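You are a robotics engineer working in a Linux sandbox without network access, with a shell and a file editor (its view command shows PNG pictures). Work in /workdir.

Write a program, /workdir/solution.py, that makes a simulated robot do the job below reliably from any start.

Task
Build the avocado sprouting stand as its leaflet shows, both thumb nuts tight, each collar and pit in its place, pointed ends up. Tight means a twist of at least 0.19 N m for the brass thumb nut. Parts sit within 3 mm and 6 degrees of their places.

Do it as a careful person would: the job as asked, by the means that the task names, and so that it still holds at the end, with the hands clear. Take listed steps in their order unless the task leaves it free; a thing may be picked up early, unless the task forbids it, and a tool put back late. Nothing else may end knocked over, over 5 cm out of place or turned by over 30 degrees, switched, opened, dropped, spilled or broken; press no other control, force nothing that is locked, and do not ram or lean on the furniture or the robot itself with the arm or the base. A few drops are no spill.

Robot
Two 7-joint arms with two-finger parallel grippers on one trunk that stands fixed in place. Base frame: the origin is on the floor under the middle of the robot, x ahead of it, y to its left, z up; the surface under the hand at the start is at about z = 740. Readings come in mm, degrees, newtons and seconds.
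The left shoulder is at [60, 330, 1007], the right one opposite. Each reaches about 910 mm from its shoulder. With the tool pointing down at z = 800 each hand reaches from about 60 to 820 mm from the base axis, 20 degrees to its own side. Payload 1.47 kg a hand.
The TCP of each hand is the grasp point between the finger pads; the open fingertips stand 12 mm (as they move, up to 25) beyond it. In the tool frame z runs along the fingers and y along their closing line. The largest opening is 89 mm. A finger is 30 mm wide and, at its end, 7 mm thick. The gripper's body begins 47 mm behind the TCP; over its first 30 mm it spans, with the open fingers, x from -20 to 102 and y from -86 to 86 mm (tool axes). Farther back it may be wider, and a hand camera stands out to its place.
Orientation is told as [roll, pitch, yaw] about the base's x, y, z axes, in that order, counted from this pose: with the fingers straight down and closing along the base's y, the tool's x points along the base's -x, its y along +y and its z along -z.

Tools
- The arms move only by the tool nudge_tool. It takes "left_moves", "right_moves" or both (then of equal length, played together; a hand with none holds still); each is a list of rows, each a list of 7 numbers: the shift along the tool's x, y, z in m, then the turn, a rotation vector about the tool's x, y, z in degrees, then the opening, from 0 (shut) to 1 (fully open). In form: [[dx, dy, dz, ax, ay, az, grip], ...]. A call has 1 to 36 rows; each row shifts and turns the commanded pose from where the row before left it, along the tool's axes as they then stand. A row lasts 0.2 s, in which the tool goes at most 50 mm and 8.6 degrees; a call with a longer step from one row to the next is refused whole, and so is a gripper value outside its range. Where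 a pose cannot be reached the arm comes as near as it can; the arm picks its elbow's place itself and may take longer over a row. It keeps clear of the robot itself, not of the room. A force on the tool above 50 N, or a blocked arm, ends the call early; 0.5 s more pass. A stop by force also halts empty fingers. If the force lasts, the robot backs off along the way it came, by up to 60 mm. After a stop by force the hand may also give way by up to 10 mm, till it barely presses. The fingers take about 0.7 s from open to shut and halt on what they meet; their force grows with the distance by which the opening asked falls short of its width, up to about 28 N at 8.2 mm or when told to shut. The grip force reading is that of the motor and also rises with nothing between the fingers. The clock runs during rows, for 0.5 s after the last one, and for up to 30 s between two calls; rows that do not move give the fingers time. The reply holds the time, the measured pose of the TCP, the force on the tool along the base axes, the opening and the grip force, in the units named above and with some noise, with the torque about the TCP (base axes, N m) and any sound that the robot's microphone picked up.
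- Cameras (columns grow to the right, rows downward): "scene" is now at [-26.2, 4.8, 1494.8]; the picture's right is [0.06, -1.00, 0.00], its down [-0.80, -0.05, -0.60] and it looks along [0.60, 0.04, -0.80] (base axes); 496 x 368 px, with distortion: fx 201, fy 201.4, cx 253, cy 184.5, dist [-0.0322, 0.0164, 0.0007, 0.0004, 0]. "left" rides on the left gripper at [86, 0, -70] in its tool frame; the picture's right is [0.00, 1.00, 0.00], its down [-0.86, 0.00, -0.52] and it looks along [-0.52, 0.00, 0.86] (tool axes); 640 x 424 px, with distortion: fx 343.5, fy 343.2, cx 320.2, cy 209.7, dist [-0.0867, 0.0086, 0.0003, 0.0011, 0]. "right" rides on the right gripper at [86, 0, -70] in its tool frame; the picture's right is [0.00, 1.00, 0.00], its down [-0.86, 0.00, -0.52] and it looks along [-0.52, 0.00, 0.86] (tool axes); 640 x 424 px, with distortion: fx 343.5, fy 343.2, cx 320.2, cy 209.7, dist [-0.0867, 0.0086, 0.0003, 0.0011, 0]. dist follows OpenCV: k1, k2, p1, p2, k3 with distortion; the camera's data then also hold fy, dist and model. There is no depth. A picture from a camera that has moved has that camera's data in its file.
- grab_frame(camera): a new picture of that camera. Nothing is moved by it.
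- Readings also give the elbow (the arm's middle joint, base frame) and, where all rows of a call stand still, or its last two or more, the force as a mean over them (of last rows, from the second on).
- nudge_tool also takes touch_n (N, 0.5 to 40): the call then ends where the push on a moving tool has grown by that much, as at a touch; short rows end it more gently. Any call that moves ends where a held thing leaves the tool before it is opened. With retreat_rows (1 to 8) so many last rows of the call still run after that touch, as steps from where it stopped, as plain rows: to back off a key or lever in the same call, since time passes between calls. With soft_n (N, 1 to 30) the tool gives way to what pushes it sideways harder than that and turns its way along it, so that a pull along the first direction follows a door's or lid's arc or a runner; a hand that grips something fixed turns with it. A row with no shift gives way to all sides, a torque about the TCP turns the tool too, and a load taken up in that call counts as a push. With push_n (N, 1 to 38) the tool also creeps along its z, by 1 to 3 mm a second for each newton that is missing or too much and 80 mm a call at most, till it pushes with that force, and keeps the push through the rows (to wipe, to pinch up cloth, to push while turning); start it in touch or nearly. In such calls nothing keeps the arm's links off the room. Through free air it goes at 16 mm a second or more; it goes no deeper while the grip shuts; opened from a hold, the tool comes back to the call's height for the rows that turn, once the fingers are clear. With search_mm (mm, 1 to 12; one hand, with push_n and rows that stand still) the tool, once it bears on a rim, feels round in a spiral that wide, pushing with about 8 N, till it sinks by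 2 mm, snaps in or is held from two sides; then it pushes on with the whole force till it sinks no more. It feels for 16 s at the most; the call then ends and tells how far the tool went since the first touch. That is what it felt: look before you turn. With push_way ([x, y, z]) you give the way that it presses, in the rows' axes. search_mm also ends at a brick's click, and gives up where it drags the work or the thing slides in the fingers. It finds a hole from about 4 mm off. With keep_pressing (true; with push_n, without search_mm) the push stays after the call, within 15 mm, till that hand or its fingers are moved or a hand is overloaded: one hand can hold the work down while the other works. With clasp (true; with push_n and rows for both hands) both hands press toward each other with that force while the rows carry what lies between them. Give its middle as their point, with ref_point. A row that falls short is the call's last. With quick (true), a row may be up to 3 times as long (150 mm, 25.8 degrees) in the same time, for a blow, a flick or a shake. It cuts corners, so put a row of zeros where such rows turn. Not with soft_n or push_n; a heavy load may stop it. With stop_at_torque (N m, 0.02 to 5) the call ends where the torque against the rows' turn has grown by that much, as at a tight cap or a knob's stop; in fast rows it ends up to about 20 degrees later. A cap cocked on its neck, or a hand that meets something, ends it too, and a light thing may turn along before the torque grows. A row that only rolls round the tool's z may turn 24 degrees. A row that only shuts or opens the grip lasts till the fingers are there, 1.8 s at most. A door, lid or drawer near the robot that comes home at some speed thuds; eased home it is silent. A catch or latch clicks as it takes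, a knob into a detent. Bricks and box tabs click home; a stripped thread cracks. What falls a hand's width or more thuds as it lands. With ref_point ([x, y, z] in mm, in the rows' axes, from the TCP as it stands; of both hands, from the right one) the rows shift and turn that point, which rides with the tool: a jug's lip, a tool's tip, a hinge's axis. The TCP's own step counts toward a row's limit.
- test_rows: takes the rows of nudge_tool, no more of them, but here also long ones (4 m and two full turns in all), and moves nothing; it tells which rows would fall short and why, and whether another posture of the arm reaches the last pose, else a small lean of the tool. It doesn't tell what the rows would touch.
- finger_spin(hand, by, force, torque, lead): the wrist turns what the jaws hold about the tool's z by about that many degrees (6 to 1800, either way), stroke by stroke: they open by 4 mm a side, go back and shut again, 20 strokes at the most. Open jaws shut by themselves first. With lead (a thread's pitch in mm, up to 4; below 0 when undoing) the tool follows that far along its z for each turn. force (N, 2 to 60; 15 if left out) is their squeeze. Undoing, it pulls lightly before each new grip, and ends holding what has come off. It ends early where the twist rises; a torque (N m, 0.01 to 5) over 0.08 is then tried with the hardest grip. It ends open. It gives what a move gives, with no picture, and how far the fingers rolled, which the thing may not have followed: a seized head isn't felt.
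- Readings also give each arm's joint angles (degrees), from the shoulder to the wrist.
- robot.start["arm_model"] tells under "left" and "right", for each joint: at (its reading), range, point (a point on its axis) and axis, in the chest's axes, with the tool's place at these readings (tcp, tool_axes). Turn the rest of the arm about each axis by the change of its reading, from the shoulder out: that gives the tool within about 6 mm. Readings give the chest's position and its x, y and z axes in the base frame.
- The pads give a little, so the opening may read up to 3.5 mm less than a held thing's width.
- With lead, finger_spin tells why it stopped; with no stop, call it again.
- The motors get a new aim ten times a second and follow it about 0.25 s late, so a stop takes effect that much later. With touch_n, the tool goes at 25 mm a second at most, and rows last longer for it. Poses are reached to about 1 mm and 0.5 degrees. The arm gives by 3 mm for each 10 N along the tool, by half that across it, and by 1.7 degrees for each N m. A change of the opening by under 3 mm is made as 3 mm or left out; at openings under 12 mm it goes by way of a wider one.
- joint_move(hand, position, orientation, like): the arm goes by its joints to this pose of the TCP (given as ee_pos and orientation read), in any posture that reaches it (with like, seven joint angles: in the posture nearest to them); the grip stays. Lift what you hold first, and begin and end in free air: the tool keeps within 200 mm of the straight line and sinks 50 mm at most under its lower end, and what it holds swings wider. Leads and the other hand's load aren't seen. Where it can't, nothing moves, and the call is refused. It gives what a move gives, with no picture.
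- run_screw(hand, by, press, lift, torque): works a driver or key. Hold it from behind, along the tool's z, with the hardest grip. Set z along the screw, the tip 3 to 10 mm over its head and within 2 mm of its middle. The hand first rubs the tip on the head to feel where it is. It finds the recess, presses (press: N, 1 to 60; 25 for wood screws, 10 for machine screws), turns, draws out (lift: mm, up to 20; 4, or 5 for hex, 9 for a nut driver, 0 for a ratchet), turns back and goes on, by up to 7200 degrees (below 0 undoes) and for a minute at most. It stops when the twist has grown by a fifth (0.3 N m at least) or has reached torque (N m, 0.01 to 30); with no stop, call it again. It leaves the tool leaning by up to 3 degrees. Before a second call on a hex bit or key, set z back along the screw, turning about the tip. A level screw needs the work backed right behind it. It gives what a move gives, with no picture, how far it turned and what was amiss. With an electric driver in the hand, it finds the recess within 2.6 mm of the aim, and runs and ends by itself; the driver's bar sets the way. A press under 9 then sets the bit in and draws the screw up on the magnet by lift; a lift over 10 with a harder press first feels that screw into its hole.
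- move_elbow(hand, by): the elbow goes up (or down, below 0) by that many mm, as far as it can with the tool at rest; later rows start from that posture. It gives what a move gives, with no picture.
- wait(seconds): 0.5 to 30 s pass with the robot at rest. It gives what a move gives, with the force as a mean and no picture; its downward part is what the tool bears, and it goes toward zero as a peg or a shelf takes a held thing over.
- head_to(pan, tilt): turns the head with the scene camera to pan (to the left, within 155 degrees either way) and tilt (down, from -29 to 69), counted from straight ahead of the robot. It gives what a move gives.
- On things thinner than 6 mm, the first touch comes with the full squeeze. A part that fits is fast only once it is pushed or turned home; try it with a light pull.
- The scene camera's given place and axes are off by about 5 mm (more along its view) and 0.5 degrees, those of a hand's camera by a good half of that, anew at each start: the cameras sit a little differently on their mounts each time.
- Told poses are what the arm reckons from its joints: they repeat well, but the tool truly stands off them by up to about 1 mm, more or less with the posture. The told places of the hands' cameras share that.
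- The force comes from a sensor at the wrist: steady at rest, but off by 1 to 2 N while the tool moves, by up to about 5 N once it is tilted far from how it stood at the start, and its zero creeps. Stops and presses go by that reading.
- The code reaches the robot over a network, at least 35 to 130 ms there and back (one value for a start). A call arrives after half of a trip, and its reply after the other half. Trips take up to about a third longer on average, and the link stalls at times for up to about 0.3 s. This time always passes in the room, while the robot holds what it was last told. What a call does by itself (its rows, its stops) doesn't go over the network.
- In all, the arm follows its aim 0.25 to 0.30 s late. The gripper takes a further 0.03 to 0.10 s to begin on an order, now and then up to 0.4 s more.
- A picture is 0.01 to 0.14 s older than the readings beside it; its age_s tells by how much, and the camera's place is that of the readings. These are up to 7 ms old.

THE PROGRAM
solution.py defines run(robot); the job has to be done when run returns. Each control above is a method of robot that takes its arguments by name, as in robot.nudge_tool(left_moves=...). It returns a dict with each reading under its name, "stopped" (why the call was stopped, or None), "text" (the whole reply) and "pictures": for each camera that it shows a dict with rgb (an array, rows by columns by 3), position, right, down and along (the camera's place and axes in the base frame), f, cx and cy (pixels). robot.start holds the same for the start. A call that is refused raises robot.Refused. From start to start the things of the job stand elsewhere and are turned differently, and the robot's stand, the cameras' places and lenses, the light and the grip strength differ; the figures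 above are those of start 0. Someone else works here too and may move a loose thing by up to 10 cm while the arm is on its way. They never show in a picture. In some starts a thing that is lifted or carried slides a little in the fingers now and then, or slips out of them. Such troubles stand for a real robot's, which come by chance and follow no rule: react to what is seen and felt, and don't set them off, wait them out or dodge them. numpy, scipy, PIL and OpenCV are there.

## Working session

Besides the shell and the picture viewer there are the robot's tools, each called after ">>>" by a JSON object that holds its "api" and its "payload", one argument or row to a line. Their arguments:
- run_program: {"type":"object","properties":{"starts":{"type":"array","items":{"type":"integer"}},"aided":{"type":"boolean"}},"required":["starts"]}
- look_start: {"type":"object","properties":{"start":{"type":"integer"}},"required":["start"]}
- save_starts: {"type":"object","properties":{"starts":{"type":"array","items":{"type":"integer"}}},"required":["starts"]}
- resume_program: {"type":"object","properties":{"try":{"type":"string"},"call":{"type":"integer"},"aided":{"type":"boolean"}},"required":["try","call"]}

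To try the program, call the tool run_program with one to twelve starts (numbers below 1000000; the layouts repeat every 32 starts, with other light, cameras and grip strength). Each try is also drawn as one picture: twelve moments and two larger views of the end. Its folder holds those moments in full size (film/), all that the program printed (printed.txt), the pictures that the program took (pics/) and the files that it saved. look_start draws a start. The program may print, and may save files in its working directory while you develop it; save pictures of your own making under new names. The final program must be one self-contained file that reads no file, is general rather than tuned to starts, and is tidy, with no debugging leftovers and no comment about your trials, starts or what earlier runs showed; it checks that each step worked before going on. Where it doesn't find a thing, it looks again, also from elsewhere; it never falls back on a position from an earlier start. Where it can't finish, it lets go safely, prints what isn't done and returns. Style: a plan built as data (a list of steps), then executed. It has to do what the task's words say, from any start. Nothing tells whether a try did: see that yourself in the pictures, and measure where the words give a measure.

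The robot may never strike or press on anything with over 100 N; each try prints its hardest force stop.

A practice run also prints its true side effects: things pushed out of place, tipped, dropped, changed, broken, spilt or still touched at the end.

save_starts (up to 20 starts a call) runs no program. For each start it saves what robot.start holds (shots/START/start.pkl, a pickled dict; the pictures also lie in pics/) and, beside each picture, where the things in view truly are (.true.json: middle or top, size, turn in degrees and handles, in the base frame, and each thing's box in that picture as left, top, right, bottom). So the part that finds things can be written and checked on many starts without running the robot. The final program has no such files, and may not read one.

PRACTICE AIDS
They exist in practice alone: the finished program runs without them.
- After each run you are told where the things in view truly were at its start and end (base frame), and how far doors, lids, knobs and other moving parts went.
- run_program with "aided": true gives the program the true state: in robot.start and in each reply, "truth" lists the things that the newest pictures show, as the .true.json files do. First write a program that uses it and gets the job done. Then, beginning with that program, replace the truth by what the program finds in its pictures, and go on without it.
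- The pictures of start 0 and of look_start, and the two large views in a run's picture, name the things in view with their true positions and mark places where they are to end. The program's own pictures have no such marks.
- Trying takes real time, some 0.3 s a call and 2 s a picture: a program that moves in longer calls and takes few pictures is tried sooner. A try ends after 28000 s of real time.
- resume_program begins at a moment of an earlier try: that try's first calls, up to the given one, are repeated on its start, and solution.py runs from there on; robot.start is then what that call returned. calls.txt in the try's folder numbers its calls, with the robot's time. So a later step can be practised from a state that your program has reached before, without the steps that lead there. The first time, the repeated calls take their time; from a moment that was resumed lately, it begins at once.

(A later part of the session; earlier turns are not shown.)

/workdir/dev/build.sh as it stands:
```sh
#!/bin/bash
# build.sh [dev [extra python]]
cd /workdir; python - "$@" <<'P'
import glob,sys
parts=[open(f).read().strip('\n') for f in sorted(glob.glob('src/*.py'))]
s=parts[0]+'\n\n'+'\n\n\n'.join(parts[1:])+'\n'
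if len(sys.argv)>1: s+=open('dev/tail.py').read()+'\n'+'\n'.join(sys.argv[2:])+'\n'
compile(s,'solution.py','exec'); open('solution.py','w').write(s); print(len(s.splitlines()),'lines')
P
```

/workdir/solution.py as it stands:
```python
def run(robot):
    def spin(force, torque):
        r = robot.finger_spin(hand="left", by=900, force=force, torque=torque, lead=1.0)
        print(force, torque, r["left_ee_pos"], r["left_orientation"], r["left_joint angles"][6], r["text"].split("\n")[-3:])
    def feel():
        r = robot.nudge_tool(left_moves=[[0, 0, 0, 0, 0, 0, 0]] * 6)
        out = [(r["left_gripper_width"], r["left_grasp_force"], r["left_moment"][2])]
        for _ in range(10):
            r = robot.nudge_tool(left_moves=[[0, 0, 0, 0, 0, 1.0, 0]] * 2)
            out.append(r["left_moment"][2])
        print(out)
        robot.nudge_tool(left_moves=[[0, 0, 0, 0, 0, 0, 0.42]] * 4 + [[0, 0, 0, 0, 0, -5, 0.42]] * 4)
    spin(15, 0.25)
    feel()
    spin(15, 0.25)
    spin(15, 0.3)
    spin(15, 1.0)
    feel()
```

```bash
cd /workdir && for d in runs/026* runs/027*; do echo == $d; awk '/STEP .* the sprouted/{f=1} /STEP .* the leafy/{f=0} f' $d/log.txt | grep -E "MOVE|POISE|SITS|TROUBLE" | cut -c1-170 | head -8; done
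```

```text
== runs/026_start226
  MOVE sprouted [ 717.  -349.4  788. ] right final=True to [647.9  -9.  852.5] cost 36 [120.  20.  -0.] c19 [-150.   20.   -0.] c17
POISE True [-0.16, -0.22, 1.9] lean [ 0. -0.] seat [648.6 -10.2 852.5] nominal [ 0.9 -1.2]
SITS sprouted True 2 [ 0.3 -1.2  0.7] tilt 0.4 [-0.4  0.1] 
== runs/026_start229
  MOVE sprouted [ 674.6 -343.8  788. ] right final=True to [633.1   1.5 852.5] cost 30 [120.  20.  -0.] c13 [-133.   20.    0.] c17
POISE True [0.19, -0.22, 1.49] lean [-0.1 -0.1] seat [633.8   2.4 852.5] nominal [0.6 0.6]
SITS sprouted True 2 [0.7 0.2 0.7] tilt 2.5 [-1.4  2.1] 
== runs/026_start230
  MOVE sprouted [ 743.9 -346.7  788. ] right final=True to [640.7  -4.5 852.5] cost 33 [120.  20.  -0.] c16 [-151.   20.   -0.] c17
POISE True [0.1, 0.02, 1.4] lean [ 0. -0.] seat [640.5  -3.5 852.5] nominal [0.1 0. ]
SITS sprouted True 2 [ 0.7 -0.6  1. ] tilt 2.0 [-1.4 -1.4] 
== runs/026_start232
  MOVE sprouted [ 727.6 -401.9  788. ] right final=True to [665.8 -18.5 852.5] cost 31 [120.  20.   0.] c13 [-152.   20.    0.] c17
POISE True [0.16, 0.04, 1.91] lean [0.1 0. ] seat [666.3 -17.2 852.5] nominal [0.4 0.1]
SITS sprouted True 2 [ 0.2 -0.4  0.5] tilt 0.8 [0.8 0.2] 
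== runs/026_start235
  MOVE sprouted [ 722.  -347.8  788. ] right final=True to [646.4  28.  852.5] cost 29 [120.  20.   0.] c12 [-151.   20.   -0.] c17
POISE True [0.05, 0.14, 3.01] lean [ 0. -0.] seat [647.5  27.3 852.5] nominal [ 0.9 -0.3]
SITS sprouted False 2 [ 5.7 -3.3  1.5] tilt 15.8 [-14.   7.] 
TROUBLE the part does not sit right
  MOVE sprouted [650.6  27.5 853.5] left final=True to [646.   28.5 852.5] cost 29 [178.  22.  -0.] c16 [163.  10.   0.] c13
POISE True [0.19, -0.05, 0.92] lean [0.3 0.1] seat [646.7  28.  852.5] nominal [0.5 0. ]
SITS sprouted True 2 [0.3 0.5 0.6] tilt 2.3 [ 2. -1.] 
== runs/026_start236
  MOVE sprouted [ 738.3 -359.4  788. ] right final=True to [680.1  60.3 852.5] cost 33 [120.  20.  -0.] c15 [-139.   20.   -0.] c18
POISE True [0.2, -0.09, 1.31] lean [ 0. -0.] seat [680.1  60.6 852.5] nominal [0.4 0. ]
SITS sprouted False 2 [-0.4  1.6  0.6] tilt 5.6 [ 1.3 -5.4] 
TROUBLE the part does not sit right
  MOVE sprouted [679.5  62.  853.1] left final=True to [679.9  60.4 852.5] cost 27 [101.   4.   0.] c13 [176.  10.   0.] c14
POISE True [0.29, 0.11, 0.91] lean [0.2 0.1] seat [680.   61.  852.5] nominal [-0.4  0.1]
SITS sprouted True 2 [0.2 0.4 0.9] tilt 1.9 [-1.7 -0.7] 
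== runs/026_start238
  MOVE sprouted [ 769.1 -432.2  788. ] right final=True to [633.3 -69.1 852.5] cost 34 [120.  20.  -0.] c17 [-162.   20.    0.] c17
POISE True [-0.11, -0.02, 1.03] lean [0.1 0. ] seat [633.3 -68.8 852.5] nominal [-0.4  0.4]
SITS sprouted True 2 [0.  0.3 0.4] tilt 1.7 [-1.1 -1.3] 
== runs/026_start239
  MOVE sprouted [ 702.6 -344.3  788. ] right final=True to [671.8 -24.  852.5] cost 31 [120.  20.   0.] c13 [-156.   20.   -0.] c17
POISE True [0.07, 0.16, 0.81] lean [-0.2  0. ] seat [672.2 -24.8 852.5] nominal [0.4 0.2]
SITS sprouted True 2 [0.1 0.2 1.2] tilt 1.2 [0.1 1.2] 
== runs/027_start224
  MOVE sprouted [ 745.6 -311.5  788. ] right final=True to [647.5  29.  852.5] cost 32 [120.  20.  -0.] c15 [-149.   20.   -0.] c17
POISE True [-0.02, -0.0, 2.19] lean [-0.2 -0.1] seat [647.5  29.4 852.5] nominal [-0.3  0.8]
SITS sprouted False 2 [-0.8 -3.8  1.1] tilt 14.8 [ 2.3 14.4] 
TROUBLE the part does not sit right
  MOVE sprouted [647.1  25.4 854.2] left final=True to [647.9  29.2 852.5] cost 28 [-104.   -5.    1.] c14 [166.  10.   0.] c14
POISE True [0.1, -0.07, 0.54] lean [-0. -0.] seat [647.   30.  852.5] nominal [-0.7  1.1]
SITS sprouted True 2 [0.1 0.7 0.9] tilt 2.2 [-2.2  0.4] 
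== runs/027_start240
  MOVE sprouted [ 720.5 -445.7  788. ] right final=True to [ 663.7 -107.8  852.6] cost 34 [120.  20.  -0.] c17 [-165.   20.    0.] c17
POISE True [0.24, -0.06, 1.19] lean [-0.1 -0. ] seat [ 664.2 -108.3  852.5] nominal [ 0.2 -0.5]
SITS sprouted False 2 [5.1 2.1 1.5] tilt 19.1 [-15.7 -10.3] 
TROUBLE the part does not sit right
  MOVE sprouted [ 668.7 -105.2  854.6] right final=True to [ 663.8 -108.   852.6] cost 34 [-151.   29.   -2.] c21 [-165.   10.    0.] c13
POISE True [0.13, -0.3, 0.72] lean [0.2 0.1] seat [ 663.9 -108.8  852.5] nominal [ 0.  -0.6]
SITS sprouted True 2 [-0.2 -2.   0.7] tilt 1.3 [1.2 0.4] 
== runs/027_start241
  MOVE sprouted [ 735.  -411.8  788. ] right final=True to [623.9 -54.1 852.5] cost 29 [120.  20.  -0.] c12 [-151.   20.   -0.] c17
POISE True [0.1, -0.02, 1.81] lean [0.1 0. ] seat [624.2 -54.9 852.5] nominal [ 0.5 -0.3]
SITS sprouted True 2 [0.9 0.  0.5] tilt 1.7 [-1.3 -1. ] 
== runs/027_start242
  MOVE sprouted [ 711.3 -400.8  788. ] right final=True to [651.1 -32.5 852.5] cost 31 [120.  20.  -0.] c14 [-154.   20.    0.] c17
POISE True [-0.01, -0.05, 1.02] lean [ 0. -0.] seat [652.2 -32.5 852.5] nominal [0.7 0.5]
SITS sprouted True 2 [ 1.  -0.7  0.3] tilt 2.0 [-0.6  1.9] 
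== runs/027_start243
  MOVE sprouted [ 697.5 -384.9  786.3] right final=True to [634.7  -6.  852.5] cost 45 [-90. -23.  -2.] c14 [-45. -30.  -0.] c26
POISE True [0.11, 0.11, 2.47] lean [0.1 0.4] seat [635.6  -5.2 852.5] nominal [0.9 0.8]
SITS sprouted True 2 [0.  0.  0.9] tilt 3.2 [3.1 0.8] 
  MOVE sprouted [633.8  -6.6 852.7] left final=True to [634.6  -5.9 852.5] cost 50 [90. 25.  3.] c19 [135.  20.   0.] c11
POISE True [-0.04, 0.12, 1.1] lean [-0.   0.1] seat [635.   -4.8 852.5] nominal [-0.6  0.4]
SITS sprouted True 2 [-0.   2.2 -0.2] tilt 3.1 [ 0.8 -3. ] 
SITS bare True 2 [0.7 0.9 0.3] tilt 3.8 [-2.8 -2.6] 
SITS leafy True 2 [-0.7 -0.3  1.2] tilt 2.1 [1.8 0.9] 
== runs/027_start244
  MOVE sprouted [ 732.5 -389.1  788. ] right final=True to [642.2 -39.2 852.5] cost 32 [150.  20.   0.] c15 [-146.   20.   -0.] c17
POISE True [-0.04, 0.09, 2.63] lean [0.3 0.3] seat [642.1 -38.9 852.5] nominal [-0.5  0.1]
SITS sprouted False 2 [0.6 4.8 1.5] tilt 18.7 [ -1.6 -18.3] 
TROUBLE the part does not sit right
  MOVE sprouted [641.5 -32.8 854.5] right final=True to [642.3 -39.1 852.5] cost 31 [94. -2. -0.] c13 [-161.   20.    0.] c17
POISE True [-0.05, 0.02, 2.39] lean [-0.2  0. ] seat [641.1 -38.7 852.5] nominal [-1.3  0.5]
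SITS sprouted True 2 [-0.3 -0.4  0.9] tilt 2.6 [-2.4 -0.9] 
== runs/027_start245
  MOVE sprouted [ 724.6 -342.5  788. ] right final=True to [630.1  28.1 852.5] cost 30 [120.  20.  -0.] c13 [-152.   20.   -0.] c17
POISE True [0.16, -0.07, 2.2] lean [ 0. -0.] seat [630.5  29.1 852.5] nominal [0.4 0.3]
SITS sprouted True 2 [1.7 0.2 0.5] tilt 3.8 [-3.8  0.2] 
== runs/027_start246
  MOVE sprouted [ 740.8 -244.2  788. ] right final=True to [641.7  67.2 852.6] cost 37 [120.  20.  -0.] c19 [-154.   20.    0.] c18
POISE True [0.07, 0.14, 1.43] lean [-0.   0.3] seat [641.7  64.6 852.5] nominal [ 0.5 -1.1]
SITS sprouted False 2 [ 3.8 -1.5  1.1] tilt 12.8 [-12.5   2.3] 
TROUBLE the part does not sit right
  MOVE sprouted [646.2  63.8 853.2] left final=True to [641.4  66.  852.6] cost 38 [161.  -3.  -1.] c14 [ 71. -20.   0.] c20
POISE True [0.04, 0.11, 1.18] lean [0.  0.1] seat [641.6  66.5 852.5] nominal [ 0.  -0.2]
SITS sprouted True 2 [0.9 2.2 0.2] tilt 3.0 [-1.4 -2.6] 
```

```bash
cd /workdir
dev/build.sh dev
```

```text
2523 lines
```

>>> {"api": "run_program", "payload": {
  "starts": [247,248,249,250,251,252,253,254]
}}

```text
start 247: the program ran to its end; ended at 1190 s after 488 calls; force stops 0; side effects: none; picture: runs/030_start247/film.png
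truly, at the start (base frame, mm): sprouting stand base middle [636.0, 91.0, 751.0], turned -91.0 degrees; stand post middle [416.0, 262.0, 791.0], turned -94.0 degrees; stand post middle [412.0, 206.0, 791.0], turned -94.0 degrees; vase rail middle [511.0, -198.0, 757.0], turned 155.0 degrees; glass vase middle [737.0, 134.0, 790.0], turned -134.0 degrees; white pit collar middle [586.0, -191.0, 749.0], turned -80.0 degrees; bare avocado pit middle [728.0, -198.0, 809.0], turned -97.0 degrees; glass vase middle [563.0, 482.0, 790.0], turned 79.0 degrees; teal pit collar middle [734.0, 48.0, 749.0], turned 107.0 degrees; sprouted avocado pit middle [720.0, -257.0, 807.0], turned -97.0 degrees; glass vase middle [748.0, 337.0, 790.0], turned 42.0 degrees; yellow pit collar middle [521.0, -117.0, 749.0], turned -80.0 degrees; leafy avocado pit middle [561.0, -92.0, 757.0], turned 79.0 degrees; bamboo stake middle [716.0, -293.0, 852.0], turned -97.0 degrees; brass thumb nut middle [408.0, 367.0, 748.0], turned -93.0 degrees; brass thumb nut middle [565.0, 274.0, 748.0], turned 26.0 degrees
truly, at the end (base frame, mm): sprouting stand base middle [636.0, 92.0, 751.0], turned -91.0 degrees; stand post middle [638.0, 221.0, 793.0], turned -3.0 degrees; vase rail middle [636.0, 92.0, 824.0], turned -91.0 degrees; glass vase middle [635.0, 14.0, 806.0], turned 179.0 degrees; white pit collar middle [637.0, 170.0, 857.0], turned -65.0 degrees; bare avocado pit middle [637.0, 170.0, 874.0], turned -97.0 degrees; glass vase middle [637.0, 170.0, 806.0], turned 3.0 degrees; teal pit collar middle [637.0, 91.0, 857.0], turned 76.0 degrees; sprouted avocado pit middle [637.0, 91.0, 871.0], turned -7.0 degrees; glass vase middle [637.0, 92.0, 806.0], turned 11.0 degrees; yellow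 pit collar middle [635.0, 14.0, 857.0], turned -81.0 degrees; leafy avocado pit middle [635.0, 12.0, 893.0], turned -105.0 degrees; bamboo stake middle [656.0, 52.0, 846.0], turned -145.0 degrees; brass thumb nut middle [638.0, 221.0, 837.0], turned -124.0 degrees; brass thumb nut middle [634.0, -38.0, 837.0], turned -109.0 degrees; salsa jar middle [495.0, -500.0, 778.0], turned -90.0 degrees
The stand is built.

start 248: the program ran to its end; ended at 1106 s after 451 calls; force stops 0; side effects: none; picture: runs/030_start248/film.png
truly, at the start (base frame, mm): sprouting stand base middle [646.0, 40.0, 751.0], turned -90.0 degrees; stand post middle [568.0, 358.0, 791.0], turned -103.0 degrees; stand post middle [555.0, 303.0, 791.0], turned -103.0 degrees; vase rail middle [542.0, -7.0, 762.0], turned 84.0 degrees; glass vase middle [807.0, 319.0, 790.0], turned 62.0 degrees; white pit collar middle [512.0, -300.0, 749.0], turned -35.0 degrees; bare avocado pit middle [718.0, -234.0, 809.0], turned -91.0 degrees; glass vase middle [704.0, 360.0, 790.0], turned 17.0 degrees; teal pit collar middle [742.0, -29.0, 749.0], turned -15.0 degrees; sprouted avocado pit middle [717.0, -294.0, 807.0], turned -91.0 degrees; glass vase middle [735.0, 145.0, 790.0], turned 136.0 degrees; yellow pit collar middle [612.0, -207.0, 749.0], turned -92.0 degrees; leafy avocado pit middle [428.0, -45.0, 755.0], turned -168.0 degrees; bamboo stake middle [717.0, -330.0, 852.0], turned -91.0 degrees; brass thumb nut middle [663.0, 279.0, 748.0], turned -94.0 degrees; brass thumb nut middle [383.0, 183.0, 748.0], turned 106.0 degrees
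truly, at the end (base frame, mm): sprouting stand base middle [646.0, 41.0, 751.0], turned -90.0 degrees; stand post middle [645.0, 170.0, 793.0], turned 178.0 degrees; stand post middle [646.0, -89.0, 793.0], turned -93.0 degrees; vase rail middle [646.0, 41.0, 824.0], turned -90.0 degrees; glass vase middle [646.0, -37.0, 806.0], turned -2.0 degrees; white pit collar middle [646.0, 119.0, 857.0], turned -4.0 degrees; bare avocado pit middle [646.0, 119.0, 874.0], turned -92.0 degrees; glass vase middle [645.0, 119.0, 806.0], turned -44.0 degrees; teal pit collar middle [645.0, 41.0, 857.0], turned 0.0 degrees; sprouted avocado pit middle [645.0, 41.0, 871.0], turned 57.0 degrees; glass vase middle [646.0, 41.0, 806.0], turned 105.0 degrees; yellow pit collar middle [647.0, -36.0, 857.0], turned -61.0 degrees; leafy avocado pit middle [647.0, -34.0, 893.0], turned 86.0 degrees; bamboo stake middle [667.0, 2.0, 846.0], turned -136.0 degrees; brass thumb nut middle [646.0, -89.0, 837.0], turned 147.0 degrees; brass thumb nut middle [645.0, 170.0, 837.0], turned 106.0 degrees
truly, parts that move: brown carton left bottom flap turns from 90 (shut) to 0 (open) degrees: 0 at the start, 0 to 0 on the way, 0 at the end
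The stand is built.

start 249: the program ran to its end; ended at 1309 s after 529 calls; force stops 1, the hardest at 52 N; side effects: none; picture: runs/030_start249/film.png
truly, at the start (base frame, mm): sprouting stand base middle [646.0, -10.0, 751.0], turned -90.0 degrees; stand post middle [521.0, 259.0, 791.0], turned -76.0 degrees; stand post middle [534.0, 205.0, 791.0], turned -76.0 degrees; vase rail middle [442.0, -132.0, 762.0], turned -140.0 degrees; glass vase middle [624.0, 228.0, 790.0], turned 6.0 degrees; white pit collar middle [644.0, -298.0, 749.0], turned 98.0 degrees; bare avocado pit middle [741.0, -285.0, 809.0], turned -90.0 degrees; glass vase middle [536.0, 342.0, 790.0], turned -109.0 degrees; teal pit collar middle [407.0, -117.0, 749.0], turned 68.0 degrees; sprouted avocado pit middle [741.0, -345.0, 807.0], turned -90.0 degrees; glass vase middle [402.0, 202.0, 790.0], turned -141.0 degrees; yellow pit collar middle [439.0, -235.0, 749.0], turned -66.0 degrees; leafy avocado pit middle [656.0, -213.0, 755.0], turned 135.0 degrees; bamboo stake middle [741.0, -381.0, 852.0], turned -90.0 degrees; brass thumb nut middle [434.0, 299.0, 748.0], turned 33.0 degrees; brass thumb nut middle [405.0, 25.0, 748.0], turned -164.0 degrees
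truly, at the end (base frame, mm): sprouting stand base middle [644.0, -10.0, 751.0], turned -90.0 degrees; stand post middle [643.0, 120.0, 793.0], turned -2.0 degrees; stand post middle [645.0, -140.0, 793.0], turned -92.0 degrees; vase rail middle [644.0, -10.0, 824.0], turned -89.0 degrees; glass vase middle [645.0, -88.0, 806.0], turned -39.0 degrees; white pit collar middle [644.0, 68.0, 857.0], turned 174.0 degrees; bare avocado pit middle [644.0, 68.0, 874.0], turned -105.0 degrees; glass vase middle [644.0, -10.0, 806.0], turned -153.0 degrees; teal pit collar middle [645.0, -10.0, 857.0], turned 83.0 degrees; sprouted avocado pit middle [645.0, -10.0, 871.0], turned 0.0 degrees; glass vase middle [643.0, 68.0, 806.0], turned 175.0 degrees; yellow pit collar middle [645.0, -88.0, 857.0], turned -36.0 degrees; leafy avocado pit middle [644.0, -86.0, 893.0], turned 118.0 degrees; bamboo stake middle [666.0, -49.0, 846.0], turned -149.0 degrees; brass thumb nut middle [645.0, -140.0, 837.0], turned 29.0 degrees; brass thumb nut middle [643.0, 120.0, 837.0], turned -150.0 degrees
The stand is built.

start 250: the program ran to its end; ended at 1027 s after 401 calls; force stops 0; side effects: none; picture: runs/030_start250/film.png
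truly, at the start (base frame, mm): sprouting stand base middle [658.0, -44.0, 751.0], turned -99.0 degrees; stand post middle [518.0, 217.0, 791.0], turned -90.0 degrees; stand post middle [518.0, 161.0, 791.0], turned -90.0 degrees; vase rail middle [530.0, -63.0, 762.0], turned -91.0 degrees; glass vase middle [686.0, 266.0, 790.0], turned -110.0 degrees; white pit collar middle [841.0, -333.0, 749.0], turned 71.0 degrees; bare avocado pit middle [746.0, -320.0, 809.0], turned -87.0 degrees; glass vase middle [445.0, 133.0, 790.0], turned 179.0 degrees; teal pit collar middle [660.0, -286.0, 749.0], turned -66.0 degrees; sprouted avocado pit middle [749.0, -380.0, 807.0], turned -87.0 degrees; glass vase middle [397.0, -13.0, 790.0], turned -166.0 degrees; yellow pit collar middle [488.0, -282.0, 749.0], turned -103.0 degrees; leafy avocado pit middle [395.0, -235.0, 758.0], turned 29.0 degrees; bamboo stake middle [751.0, -416.0, 852.0], turned -87.0 degrees; brass thumb nut middle [366.0, 278.0, 748.0], turned -117.0 degrees; brass thumb nut middle [681.0, 149.0, 748.0], turned 139.0 degrees
truly, at the end (base frame, mm): sprouting stand base middle [657.0, -44.0, 751.0], turned -99.0 degrees; stand post middle [677.0, 84.0, 793.0], turned -11.0 degrees; stand post middle [637.0, -173.0, 793.0], turned -102.0 degrees; vase rail middle [657.0, -44.0, 824.0], turned -99.0 degrees; glass vase middle [644.0, -121.0, 806.0], turned -164.0 degrees; white pit collar middle [669.0, 31.0, 857.0], turned 136.0 degrees; bare avocado pit middle [669.0, 31.0, 874.0], turned -112.0 degrees; glass vase middle [669.0, 32.0, 806.0], turned 141.0 degrees; teal pit collar middle [657.0, -43.0, 857.0], turned -45.0 degrees; sprouted avocado pit middle [657.0, -43.0, 871.0], turned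 9.0 degrees; glass vase middle [657.0, -43.0, 806.0], turned -180.0 degrees; yellow pit collar middle [645.0, -122.0, 857.0], turned -67.0 degrees; leafy avocado pit middle [643.0, -123.0, 893.0], turned -171.0 degrees; bamboo stake middle [672.0, -86.0, 846.0], turned -35.0 degrees; brass thumb nut middle [677.0, 84.0, 837.0], turned -141.0 degrees; brass thumb nut middle [637.0, -173.0, 837.0], turned 85.0 degrees
The stand is built.

start 251: the program ran to its end; ended at 973 s after 365 calls; force stops 0; side effects: none; picture: runs/030_start251/film.png
truly, at the start (base frame, mm): sprouting stand base middle [646.0, 90.0, 751.0], turned -90.0 degrees; stand post middle [625.0, 399.0, 791.0], turned -93.0 degrees; stand post middle [623.0, 343.0, 791.0], turned -93.0 degrees; vase rail middle [401.0, 29.0, 749.0], turned -117.0 degrees; glass vase middle [753.0, 346.0, 790.0], turned 104.0 degrees; white pit collar middle [742.0, -15.0, 749.0], turned 17.0 degrees; bare avocado pit middle [741.0, -185.0, 809.0], turned -90.0 degrees; glass vase middle [743.0, 72.0, 790.0], turned -25.0 degrees; teal pit collar middle [549.0, -162.0, 749.0], turned -167.0 degrees; sprouted avocado pit middle [741.0, -245.0, 807.0], turned -90.0 degrees; glass vase middle [729.0, 185.0, 790.0], turned 6.0 degrees; yellow pit collar middle [458.0, -215.0, 749.0], turned 165.0 degrees; leafy avocado pit middle [621.0, -228.0, 757.0], turned -161.0 degrees; bamboo stake middle [741.0, -280.0, 852.0], turned -90.0 degrees; brass thumb nut middle [531.0, 292.0, 748.0], turned -92.0 degrees; brass thumb nut middle [609.0, 271.0, 748.0], turned 108.0 degrees
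truly, at the end (base frame, mm): sprouting stand base middle [646.0, 90.0, 751.0], turned -90.0 degrees; stand post middle [646.0, 220.0, 793.0], turned 177.0 degrees; stand post middle [646.0, -40.0, 793.0], turned -93.0 degrees; vase rail middle [646.0, 91.0, 824.0], turned -90.0 degrees; glass vase middle [647.0, 90.0, 806.0], turned 59.0 degrees; white pit collar middle [647.0, 168.0, 857.0], turned 17.0 degrees; bare avocado pit middle [646.0, 168.0, 874.0], turned -90.0 degrees; glass vase middle [646.0, 13.0, 806.0], turned -70.0 degrees; teal pit collar middle [647.0, 90.0, 857.0], turned 178.0 degrees; sprouted avocado pit middle [647.0, 90.0, 871.0], turned 0.0 degrees; glass vase middle [646.0, 168.0, 806.0], turned -39.0 degrees; yellow pit collar middle [647.0, 13.0, 857.0], turned -165.0 degrees; leafy avocado pit middle [645.0, 15.0, 893.0], turned 107.0 degrees; bamboo stake middle [667.0, 52.0, 846.0], turned -104.0 degrees; brass thumb nut middle [646.0, 220.0, 837.0], turned -124.0 degrees; brass thumb nut middle [646.0, -40.0, 837.0], turned -45.0 degrees
truly, parts that move: brown carton left bottom flap turns from 90 (shut) to 0 (open) degrees: 0 at the start, 0 to 0 on the way, 0 at the end
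The stand is built.

start 252: the program ran to its end; ended at 1100 s after 403 calls; force stops 0; side effects: none; picture: runs/030_start252/film.png
truly, at the start (base frame, mm): sprouting stand base middle [634.0, 32.0, 751.0], turned -89.0 degrees; stand post middle [573.0, 368.0, 791.0], turned -107.0 degrees; stand post middle [556.0, 315.0, 791.0], turned -107.0 degrees; vase rail middle [456.0, -66.0, 758.0], turned -55.0 degrees; glass vase middle [303.0, 257.0, 790.0], turned -23.0 degrees; white pit collar middle [453.0, -283.0, 749.0], turned -38.0 degrees; bare avocado pit middle [744.0, -225.0, 809.0], turned -92.0 degrees; glass vase middle [419.0, 141.0, 790.0], turned 176.0 degrees; teal pit collar middle [632.0, -179.0, 749.0], turned -62.0 degrees; sprouted avocado pit middle [742.0, -285.0, 807.0], turned -92.0 degrees; glass vase middle [657.0, 364.0, 790.0], turned -68.0 degrees; yellow pit collar middle [547.0, -197.0, 749.0], turned -86.0 degrees; leafy avocado pit middle [750.0, -36.0, 755.0], turned 13.0 degrees; bamboo stake middle [741.0, -321.0, 852.0], turned -92.0 degrees; brass thumb nut middle [448.0, 203.0, 748.0], turned -166.0 degrees; brass thumb nut middle [419.0, 301.0, 748.0], turned -69.0 degrees
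truly, at the end (base frame, mm): sprouting stand base middle [631.0, 32.0, 751.0], turned -90.0 degrees; stand post middle [632.0, -97.0, 793.0], turned -92.0 degrees; stand post middle [630.0, 162.0, 793.0], turned 178.0 degrees; vase rail middle [631.0, 33.0, 824.0], turned -89.0 degrees; glass vase middle [630.0, 111.0, 806.0], turned -67.0 degrees; white pit collar middle [630.0, 111.0, 857.0], turned -7.0 degrees; bare avocado pit middle [630.0, 111.0, 874.0], turned -135.0 degrees; glass vase middle [631.0, 32.0, 806.0], turned 176.0 degrees; teal pit collar middle [632.0, 32.0, 857.0], turned -61.0 degrees; sprouted avocado pit middle [632.0, 32.0, 871.0], turned -2.0 degrees; glass vase middle [633.0, -46.0, 806.0], turned -128.0 degrees; yellow pit collar middle [632.0, -45.0, 857.0], turned -56.0 degrees; leafy avocado pit middle [634.0, -44.0, 893.0], turned 54.0 degrees; bamboo stake middle [653.0, -6.0, 846.0], turned -141.0 degrees; brass thumb nut middle [632.0, -97.0, 837.0], turned 134.0 degrees; brass thumb nut middle [630.0, 162.0, 837.0], turned -94.0 degrees
The stand is built.

start 253: the program ran to its end; ended at 1099 s after 417 calls; force stops 0; side effects: none; picture: runs/030_start253/film.png
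truly, at the start (base frame, mm): sprouting stand base middle [629.0, -12.0, 751.0], turned -90.0 degrees; stand post middle [530.0, 282.0, 791.0], turned -54.0 degrees; stand post middle [563.0, 237.0, 791.0], turned -54.0 degrees; vase rail middle [435.0, -153.0, 748.0], turned 66.0 degrees; glass vase middle [730.0, -82.0, 790.0], turned 7.0 degrees; white pit collar middle [521.0, -391.0, 749.0], turned 110.0 degrees; bare avocado pit middle [723.0, -290.0, 809.0], turned -84.0 degrees; glass vase middle [708.0, 411.0, 790.0], turned 67.0 degrees; teal pit collar middle [388.0, -55.0, 749.0], turned 45.0 degrees; sprouted avocado pit middle [729.0, -350.0, 807.0], turned -84.0 degrees; glass vase middle [644.0, 201.0, 790.0], turned 18.0 degrees; yellow pit collar middle [604.0, -254.0, 749.0], turned 7.0 degrees; leafy avocado pit middle [824.0, -327.0, 755.0], turned -150.0 degrees; bamboo stake middle [733.0, -385.0, 852.0], turned -84.0 degrees; brass thumb nut middle [709.0, 154.0, 748.0], turned 17.0 degrees; brass thumb nut middle [715.0, 294.0, 748.0], turned -96.0 degrees
truly, at the end (base frame, mm): sprouting stand base middle [627.0, -11.0, 751.0], turned -90.0 degrees; stand post middle [626.0, -141.0, 793.0], turned -93.0 degrees; stand post middle [627.0, 119.0, 793.0], turned -92.0 degrees; vase rail middle [627.0, -11.0, 824.0], turned -90.0 degrees; glass vase middle [627.0, -89.0, 806.0], turned 52.0 degrees; white pit collar middle [628.0, 68.0, 857.0], turned 153.0 degrees; bare avocado pit middle [628.0, 68.0, 874.0], turned -101.0 degrees; glass vase middle [627.0, -11.0, 806.0], turned 21.0 degrees; teal pit collar middle [627.0, -11.0, 857.0], turned 44.0 degrees; sprouted avocado pit middle [627.0, -11.0, 871.0], turned -37.0 degrees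; glass vase middle [628.0, 68.0, 806.0], turned -27.0 degrees; yellow pit collar middle [627.0, -89.0, 857.0], turned 36.0 degrees; leafy avocado pit middle [629.0, -87.0, 893.0], turned 49.0 degrees; bamboo stake middle [648.0, -49.0, 846.0], turned -144.0 degrees; brass thumb nut middle [626.0, -141.0, 837.0], turned -44.0 degrees; brass thumb nut middle [627.0, 119.0, 837.0], turned -127.0 degrees
The stand is built.

start 254: the program ran to its end; ended at 593 s after 225 calls; force stops 0; side effects: none; picture: runs/030_start254/film.png
truly, at the start (base frame, mm): sprouting stand base middle [716.0, 125.0, 751.0], turned -97.0 degrees; stand post middle [406.0, 289.0, 791.0], turned -78.0 degrees; stand post middle [418.0, 234.0, 791.0], turned -78.0 degrees; vase rail middle [432.0, -111.0, 754.0], turned -101.0 degrees; glass vase middle [514.0, 434.0, 790.0], turned 16.0 degrees; white pit collar middle [848.0, -221.0, 749.0], turned -119.0 degrees; bare avocado pit middle [748.0, -202.0, 809.0], turned -88.0 degrees; glass vase middle [589.0, 469.0, 790.0], turned 89.0 degrees; teal pit collar middle [496.0, -264.0, 749.0], turned 6.0 degrees; sprouted avocado pit middle [750.0, -262.0, 807.0], turned -88.0 degrees; glass vase middle [700.0, 331.0, 790.0], turned -164.0 degrees; yellow pit collar middle [562.0, -169.0, 749.0], turned 81.0 degrees; leafy avocado pit middle [637.0, -85.0, 755.0], turned 168.0 degrees; bamboo stake middle [751.0, -297.0, 852.0], turned -88.0 degrees; brass thumb nut middle [589.0, 182.0, 748.0], turned 1.0 degrees; brass thumb nut middle [620.0, 346.0, 748.0], turned 25.0 degrees
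truly, at the end (base frame, mm): sprouting stand base middle [657.0, 159.0, 751.0], turned -97.0 degrees; stand post middle [642.0, 29.0, 793.0], turned -97.0 degrees; stand post middle [672.0, 288.0, 793.0], turned 81.0 degrees; vase rail middle [657.0, 159.0, 824.0], turned -97.0 degrees; glass vase middle [514.0, 434.0, 790.0], turned 16.0 degrees; white pit collar middle [848.0, -221.0, 749.0], turned -119.0 degrees; bare avocado pit middle [748.0, -202.0, 809.0], turned -88.0 degrees; glass vase middle [589.0, 469.0, 790.0], turned 89.0 degrees; teal pit collar middle [496.0, -264.0, 749.0], turned 6.0 degrees; sprouted avocado pit middle [750.0, -262.0, 807.0], turned -88.0 degrees; glass vase middle [700.0, 333.0, 790.0], turned -165.0 degrees; yellow pit collar middle [562.0, -169.0, 749.0], turned 81.0 degrees; leafy avocado pit middle [635.0, -84.0, 755.0], turned 169.0 degrees; bamboo stake middle [751.0, -297.0, 852.0], turned -88.0 degrees; brass thumb nut middle [401.0, -83.0, 752.0], turned 135.0 degrees; brass thumb nut middle [672.0, 288.0, 837.0], turned -72.0 degrees
truly, parts that move: brown carton left bottom flap turns from 90 (shut) to 0 (open) degrees: 0 at the start, 0 to 0 on the way, 0 at the end; brown carton left wall turns from 90 (shut) to 0 (open) degrees: 2 at the start, 2 to 2 on the way, 2 at the end; brown carton front bottom flap turns from 90 (shut) to 0 (open) degrees: 0 at the start, 0 to 0 on the way, 0 at the end
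Stopped because the left hand did not get to its pose (out of reach). Not done: the thumb nut at the IN LEAF end, the vase at NEW, the vase at SPROUTED, the vase at IN LEAF, the white collar, the teal collar, the yellow collar, the bare pit, the sprouted pit, the leafy pit, the stake, the last check.
```

```bash
cd /workdir; awk '/STEP 4/{f=1} f' runs/030_start254/log.txt | grep -v -E "study|meas|hold p" | cut -c1-220 | head -90
```

```text
STEP 4 the thumb nut at the IN LEAF end t401.8 cpu 25
  MOVE NUT [589.5 183.2 739.7] left final=True to [642.2  30.  829.2] cost 38 [180.  -0.  -0.] c33 [158.   0.   0.] c5
  #134 t405 l nudge_ n9  p[590.1 182.7 823.4] a[179.9   0.1   0.1] F[-0.1  0.2 -0.3] w46.0  q[ 12  25   3 108  -2  46  17]
TROUBLE the part is not where it was seen
  #136 t408 l nudge_ n14  p[ 322.4  290.1 1044.9] a[-180.   31.    0.] F[ 0.1 -0.1 -0.5] w88.9  q[ 11 -74   2 164  -5  60  14]
  #138 t411 l nudge_ n9  p[ 612.4  290.3 1045.9] a[-179.9   30.9   -0.1] F[-0.5  0.1 -0.2] w88.9  q[  8  -6  -3 123  -5  33   8]
  #140 t414 l nudge_ n9  p[ 562.1   10.6 1045.7] a[-179.9   30.9    0. ] F[-0.3  0.4 -0.3] w88.9  q[ 21   6  17 107 -28  46  54]
  #142 t416 l nudge_ n7  p[ 321.9   11.2 1045.3] a[-179.9   31.1    0.1] F[-0.5  0.4 -0.3] w88.9  
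  #144 t420 l nudge_ n13  p[ 340.9  468.8 1069.4] a[-160.2   15.    -0.1] F[-0.5  0.3 -0.3] w88.9  q[ 18 -55 -28 140 -28  77  21]
  #145 t422 r nudge_ n5  p[ 412.7 -329.5 1046.4] a[-179.9   31.    -0.2] F[-0.4 -0.1  0.2] w88.9  
  #146 t424 r joint_ n0  p[ 412.9 -330.8 1045.6] a[180.   30.9   0.1] F[-0.3 -0.2  0.1] w88.9  
  #147 t425 r nudge_ n5  p[ 322.6 -289.  1045.4] a[179.9  31.2   0.2] F[-0.3 -0.3  0. ] w88.9  
  #149 t428 r nudge_ n9  p[ 611.4 -289.  1045.6] a[-179.9   31.     0.1] F[-0.3 -0.1  0.1] w88.9  q[ -3  -6   8 123  -3  32   7]
  #151 t431 r nudge_ n9  p[ 560.7   -9.2 1046.8] a[-179.9   31.     0.1] F[-0.4 -0.4  0. ] w88.9  q[ 11   6  28 107 -30  47  55]
  #153 t434 r nudge_ n7  p[ 322.7   -9.6 1046.1] a[-179.9   31.     0.1] F[-0.3 -0.1  0.2] w88.9  
STOCK [('LEAFLET', 811, 92, 741), ('LEAFLET', 819, -813, 741), ('BASE', 657, 159, 740), ('HOLDER', 413, 262, 740), ('RACK', 749, -211, 740), ('bare', 748, -201, 788), ('sprouted', 751, -261, 788), ('STAKE', 752, -297, 75
  #155 t438 r nudge_ n13  p[ 340.2 -470.1 1067.8] a[160.1  15.1  -0.2] F[0.  0.1 0.1] w88.9  q[  9 -52 -24 141 -22  73  15]
  #156 t444 l nudge_ n24  p[590.1 183.2 866.8] a[64.5 -0.1  0. ] F[-0.4  0.5 -0.8] w88.9  q[  62   33  -55  105   32   59 -121]
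  #158 t448 l nudge_ n15  p[590.2 183.4 846.2] a[164.4   0.1  -0. ] F[-0.2  0.1 -0.9] w88.9  q[ 70  47 -68 104  48  64 -31]
  #160 t451 l nudge_ n12  p[ 411.8  329.8 1046. ] a[-180.    31.2    0. ] F[-0.4  0.5 -0.9] w88.9  q[ 130   64 -144  152   51   63  -39]
  #161 t457 l joint_ n0  p[ 411.7  330.8 1046.4] a[180.   31.1   0.1] F[-0.5  0.3 -0.8] w88.9  
  #162 t461 l nudge_ n17  p[588.8 182.7 864.6] a[-95.3  -0.   -0.3] F[-0.6  0.6 -1.2] w88.9  q[-11  24  30 106 -15  54 110]
EXAMINED NUT True [588.9 182.8 740.6] [0. 0. 1.] 
  MOVE NUT [588.9 182.8 740.6] left final=True to [642.2  30.  829.2] cost 62 [15.  1.  0.] c57 [158.   0.   0.] c5
  #164 t471 l nudge_ n34  p[588.6 183.2 823.6] a[14.7  0.9  0. ] F[-0.5  0.6 -0.8] w36.1  q[ -40   52   69  104  -53   65 -117]
  #166 t472 l nudge_ n1  p[589.4 182.5 808.8] a[14.7  0.8  0. ] F[-0.3  0.4 -0.8] w36.1  
  #167 t474 l nudge_ n1 {'touch_n': 6} p[589.1 183.4 768.8] a[15.3  0.9 -0. ] F[-0.2  0.2 -0.6] w36.1  
  #169 t476 l nudge_ n2  p[589.3 183.4 769. ] a[15.3  0.9 -0. ] F[-0.2  0.2 -0.3] w23.5  
  #171 t477 l nudge_ n1  p[589.  182.8 779.3] a[15.3  0.9 -0. ] F[-0.6  0.5 -1. ] w23.5  
  #172 t478 l nudge_ n21  p[592.  176.4 883.5] a[21.3  0.8  0.2] F[-0.2  0.7 -0.8] w14.1 STOP row 4: the held thing left the tool q[ -40   48   74  100  -48   72 -113]
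TROUBLE the part slipped out of the fingers
  #173 t480 l nudge_ n3  p[592.  176.  937.1] a[21.2  0.8  0.2] F[-0.6  0.2 -0.4] w14.1  
  #174 t486 l nudge_ n25  p[ 411.4  329.6 1045.7] a[-179.9   31.1    0.2] F[-0.6  0.  -0.4] w88.9  q[-149   55  155  154  -34   51   26]
  #175 t491 l joint_ n0  p[ 411.5  330.6 1045.1] a[-179.9   30.8   -0. ] F[-0.2  0.4 -0.5] w88.9  
  #176 t492 l nudge_ n5  p[ 432.6  440.1 1045.7] a[180.   31.1   0.1] F[-0.5  0.2 -0.4] w88.9  
  #178 t495 l nudge_ n9  p[ 722.8  438.8 1046.7] a[180.   31.2   0.1] F[-0.3  0.5 -0.3] w88.9  q[  5  17 -18  94  17  39 -21]
  #180 t498 l nudge_ n9  p[ 671.9  160.2 1045.8] a[180.   31.2   0.1] F[-0.5  0.2 -0.5] w88.9  q[ 30  10 -14 104 -11  37  24]
  #182 t500 l nudge_ n7  p[ 432.8  160.5 1044.9] a[179.9  31.1  -0.2] F[-0.4  0.6 -0.6] w88.9  
  #184 t502 l nudge_ n9  p[ 339.   470.3 1070.6] a[-159.9   14.9    0. ] F[-0.4  0.5 -0.6] w88.9  q[ 20 -56 -30 140 -30  78  22]
  #185 t504 r nudge_ n5  p[ 432.9 -439.1 1044.9] a[179.9  31.1  -0. ] F[-0.4 -0.2 -0.1] w88.9  
  #187 t506 r nudge_ n9  p[ 723.2 -438.7 1045. ] a[180.   30.9  -0.2] F[0.  0.1 0.6] w88.9  q[ 34  26 -54  93  39  45 -33]
  #189 t509 r nudge_ n9  p[ 671.  -159.2 1045.1] a[-179.9   31.1    0. ] F[-0.3  0.4  0.1] w88.9  q[ 77  22 -67 104  18  38   6]
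  #191 t511 r nudge_ n7  p[ 432.  -160.1 1045.1] a[-180.    31.3   -0.1] F[-0.3 -0.4  0.1] w88.9  
STOCK [('LEAFLET', 811, 92, 741), ('LEAFLET', 819, -813, 741), ('BASE', 657, 159, 740), ('HOLDER', 413, 262, 740), ('RACK', 749, -211, 740), ('bare', 748, -201, 788), ('sprouted', 751, -261, 788), ('STAKE', 752, -297, 75
  #193 t514 r nudge_ n9  p[ 339.4 -469.7 1069.8] a[160.   15.   -0.1] F[0.  0.2 0.2] w88.9  q[ 126   49 -162  141   20   73  -25]
  #194 t520 l nudge_ n24  p[583.1 147.4 864.9] a[60.7 -0.1  0.2] F[-0.3  0.1 -0.4] w88.9  q[  65   34  -54  103   32   59 -121]
  #196 t525 l nudge_ n21  p[ 411.3  330.5 1046. ] a[179.9  31.1  -0.1] F[-0.4  0.2 -0.3] w88.9  q[ 26 -54 -21 154 -28  48  22]
  #197 t526 l joint_ n0  p[ 411.4  330.6 1045.5] a[179.9  31.   -0.2] F[-0.4  0.  -0.3] w88.9  
  #198 t529 l nudge_ n10  p[583.4 146.6 905.1] a[160.7   0.1   0.2] F[ 0.   0.7 -0.6] w88.9  q[ 10  20  10 102  -4  58   2]
  #200 t533 l nudge_ n16  p[583.6 146.1 865.5] a[-99.2   0.    0. ] F[-0.1  0.1 -0.7] w88.9  q[ 22  22  -3 105   2  53  99]
EXAMINED NUT True [582.6 146.6 756. ] [-0. -0. -1.] 
  MOVE NUT [582.6 146.6 756. ] left final=False to [393. -87. 762.] cost 146 [165.  55.   0.] c45 [ 45. -35.   0.] c10
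  #202 t567 l nudge_ n16  p[572.4 149.1 821.8] a[165.  55.  -0.] F[-0.3  0.2 -0.3] w46.4  q[  13   17    7  131 -168   23  170]
  #204 t568 l nudge_ n1  p[571.2 149.3 807.4] a[165.   55.   -0.1] F[-0.5 -0.2 -0.1] w46.4  
  #205 t570 l nudge_ n1 {'touch_n': 6} p[570.5 150.4 767. ] a[165.1  55.   -0.1] F[-0.4  0.3 -0.5] w46.4  
  #207 t571 l nudge_ n2  p[570.5 150.5 767.2] a[165.   55.   -0.1] F[-0.3  0.4 -0.1] w23.5  
  #209 t572 l nudge_ n1  p[570.9 150.  776.7] a[165.   55.   -0.1] F[-0.4  0.6 -1. ] w23.5  
  #210 t578 l nudge_ n23  p[384.7 -95.5 794.7] a[ 44.8 -35.1  -0. ] F[-1.3 -0.3 -0.3] w23.5  q[  79   83  -60   34 -154  -84  100]
    home [385.7 -94.3 763. ]
  #212 t579 l nudge_ n2  p[386.5 -93.6 786.9] a[ 45.  -35.    0.2] F[-0.5  0.6 -1.1] w23.5  
  #213 t582 l nudge_ n15 {'touch_n': 3} p[386.  -94.3 769.2] a[ 44.9 -35.    0.1] F[-0.7  0.3  0.6] w23.5 STOP row 11: touch q[  78   87  -60   31 -153  -84  101]
LOWER NUT True pecks 0 [0.3 0.1 6.2] tilt 0.2
  #214 t583 l nudge_ n2  p[386.  -94.3 769.1] a[ 45.  -35.4  -0.2] F[-0.8  0.4  0.1] w46.0  
  #215 t584 l nudge_ n3  p[386.  -94.9 824.5] a[ 45.  -35.3  -0.3] F[-0.4  0.2  0. ] w46.0  
  #216 t585 l nudge_ n29  p[384.1 -93.  906.2] a[ 45.  -35.2  -0.3] F[-0.9  0.4 -0.4] w46.0  q[  75   76  -65   25 -153  -96   95]
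TROUBLE the left hand did not get to its pose (out of reach)
  #217 t587 l nudge_ n27  p[383.9 -91.3 917.5] a[ 45.  -35.2  -0.5] F[-0.6  0.2 -0.5] w46.0  q[  77   74  -65   28 -154  -95   94]
TROUBLE the left hand did not get to its pose (out of reach)
  #218 t588 l nudge_ n27  p[383.2 -90.3 927.6] a[ 45.  -35.2  -0.6] F[-0.7  0.1 -0.4] w46.0  q[  76   73  -61   27 -158  -96   94]
TROUBLE the left hand did not get to its pose (out of reach)
  #219 t589 l nudge_ n26  p[382.  -88.7 939. ] a[ 44.7 -35.   -0.8] F[-1.1  0.4 -0.2] w46.0  q[  76   70  -55   29 -165  -95   95]
TROUBLE the left hand did not get to its pose (out of reach)
  #220 t590 l nudge_ n26  p[381.8 -87.7 949.7] a[ 44.7 -34.9  -1. ] F[-1.  -0.2 -0.4] w46.0  q[  76   69  -55   29 -165  -96   95]
TROUBLE the left hand did not get to its pose (out of reach)
  #221 t590 l nudge_ n26  p[381.  -85.6 959.4] a[ 44.7 -34.9  -1.1] F[-0.4 -0.2 -0.5] w46.0  q[  77   68  -55   30 -165  -96   94]
TROUBLE the left hand did not get to its pose (out of reach)
  #222 t591 l nudge_ n25  p[380.3 -84.4 965.1] a[ 44.7 -34.9  -1.2] F[-0.6  0.4 -0.5] w46.0  q[  77   67  -55   30 -166  -96   94]
TROUBLE the left hand did not get to its pose (out of reach)
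  #223 t592 l nudge_ n25  p[379.5 -82.5 977.1] a[ 44.5 -35.   -2. ] F[-0.5  0.1 -0.5] w46.0  q[  79   65  -56   34 -167  -94   93]
TROUBLE the left hand did not get to its pose (out of reach)
TROUBLE the left hand did not get to its pose (out of reach)
  #224 t593 l nudge_ n25  p[379.  -81.8 981.2] a[ 44.4 -35.   -2. ] F[-0.7  0.2 -0.4] w46.0  q[  79   64  -56   34 -167  -95   93]
TROUBLE the left hand did not get to its pose (out of reach)
END t593 cpu 68 pics 72
```

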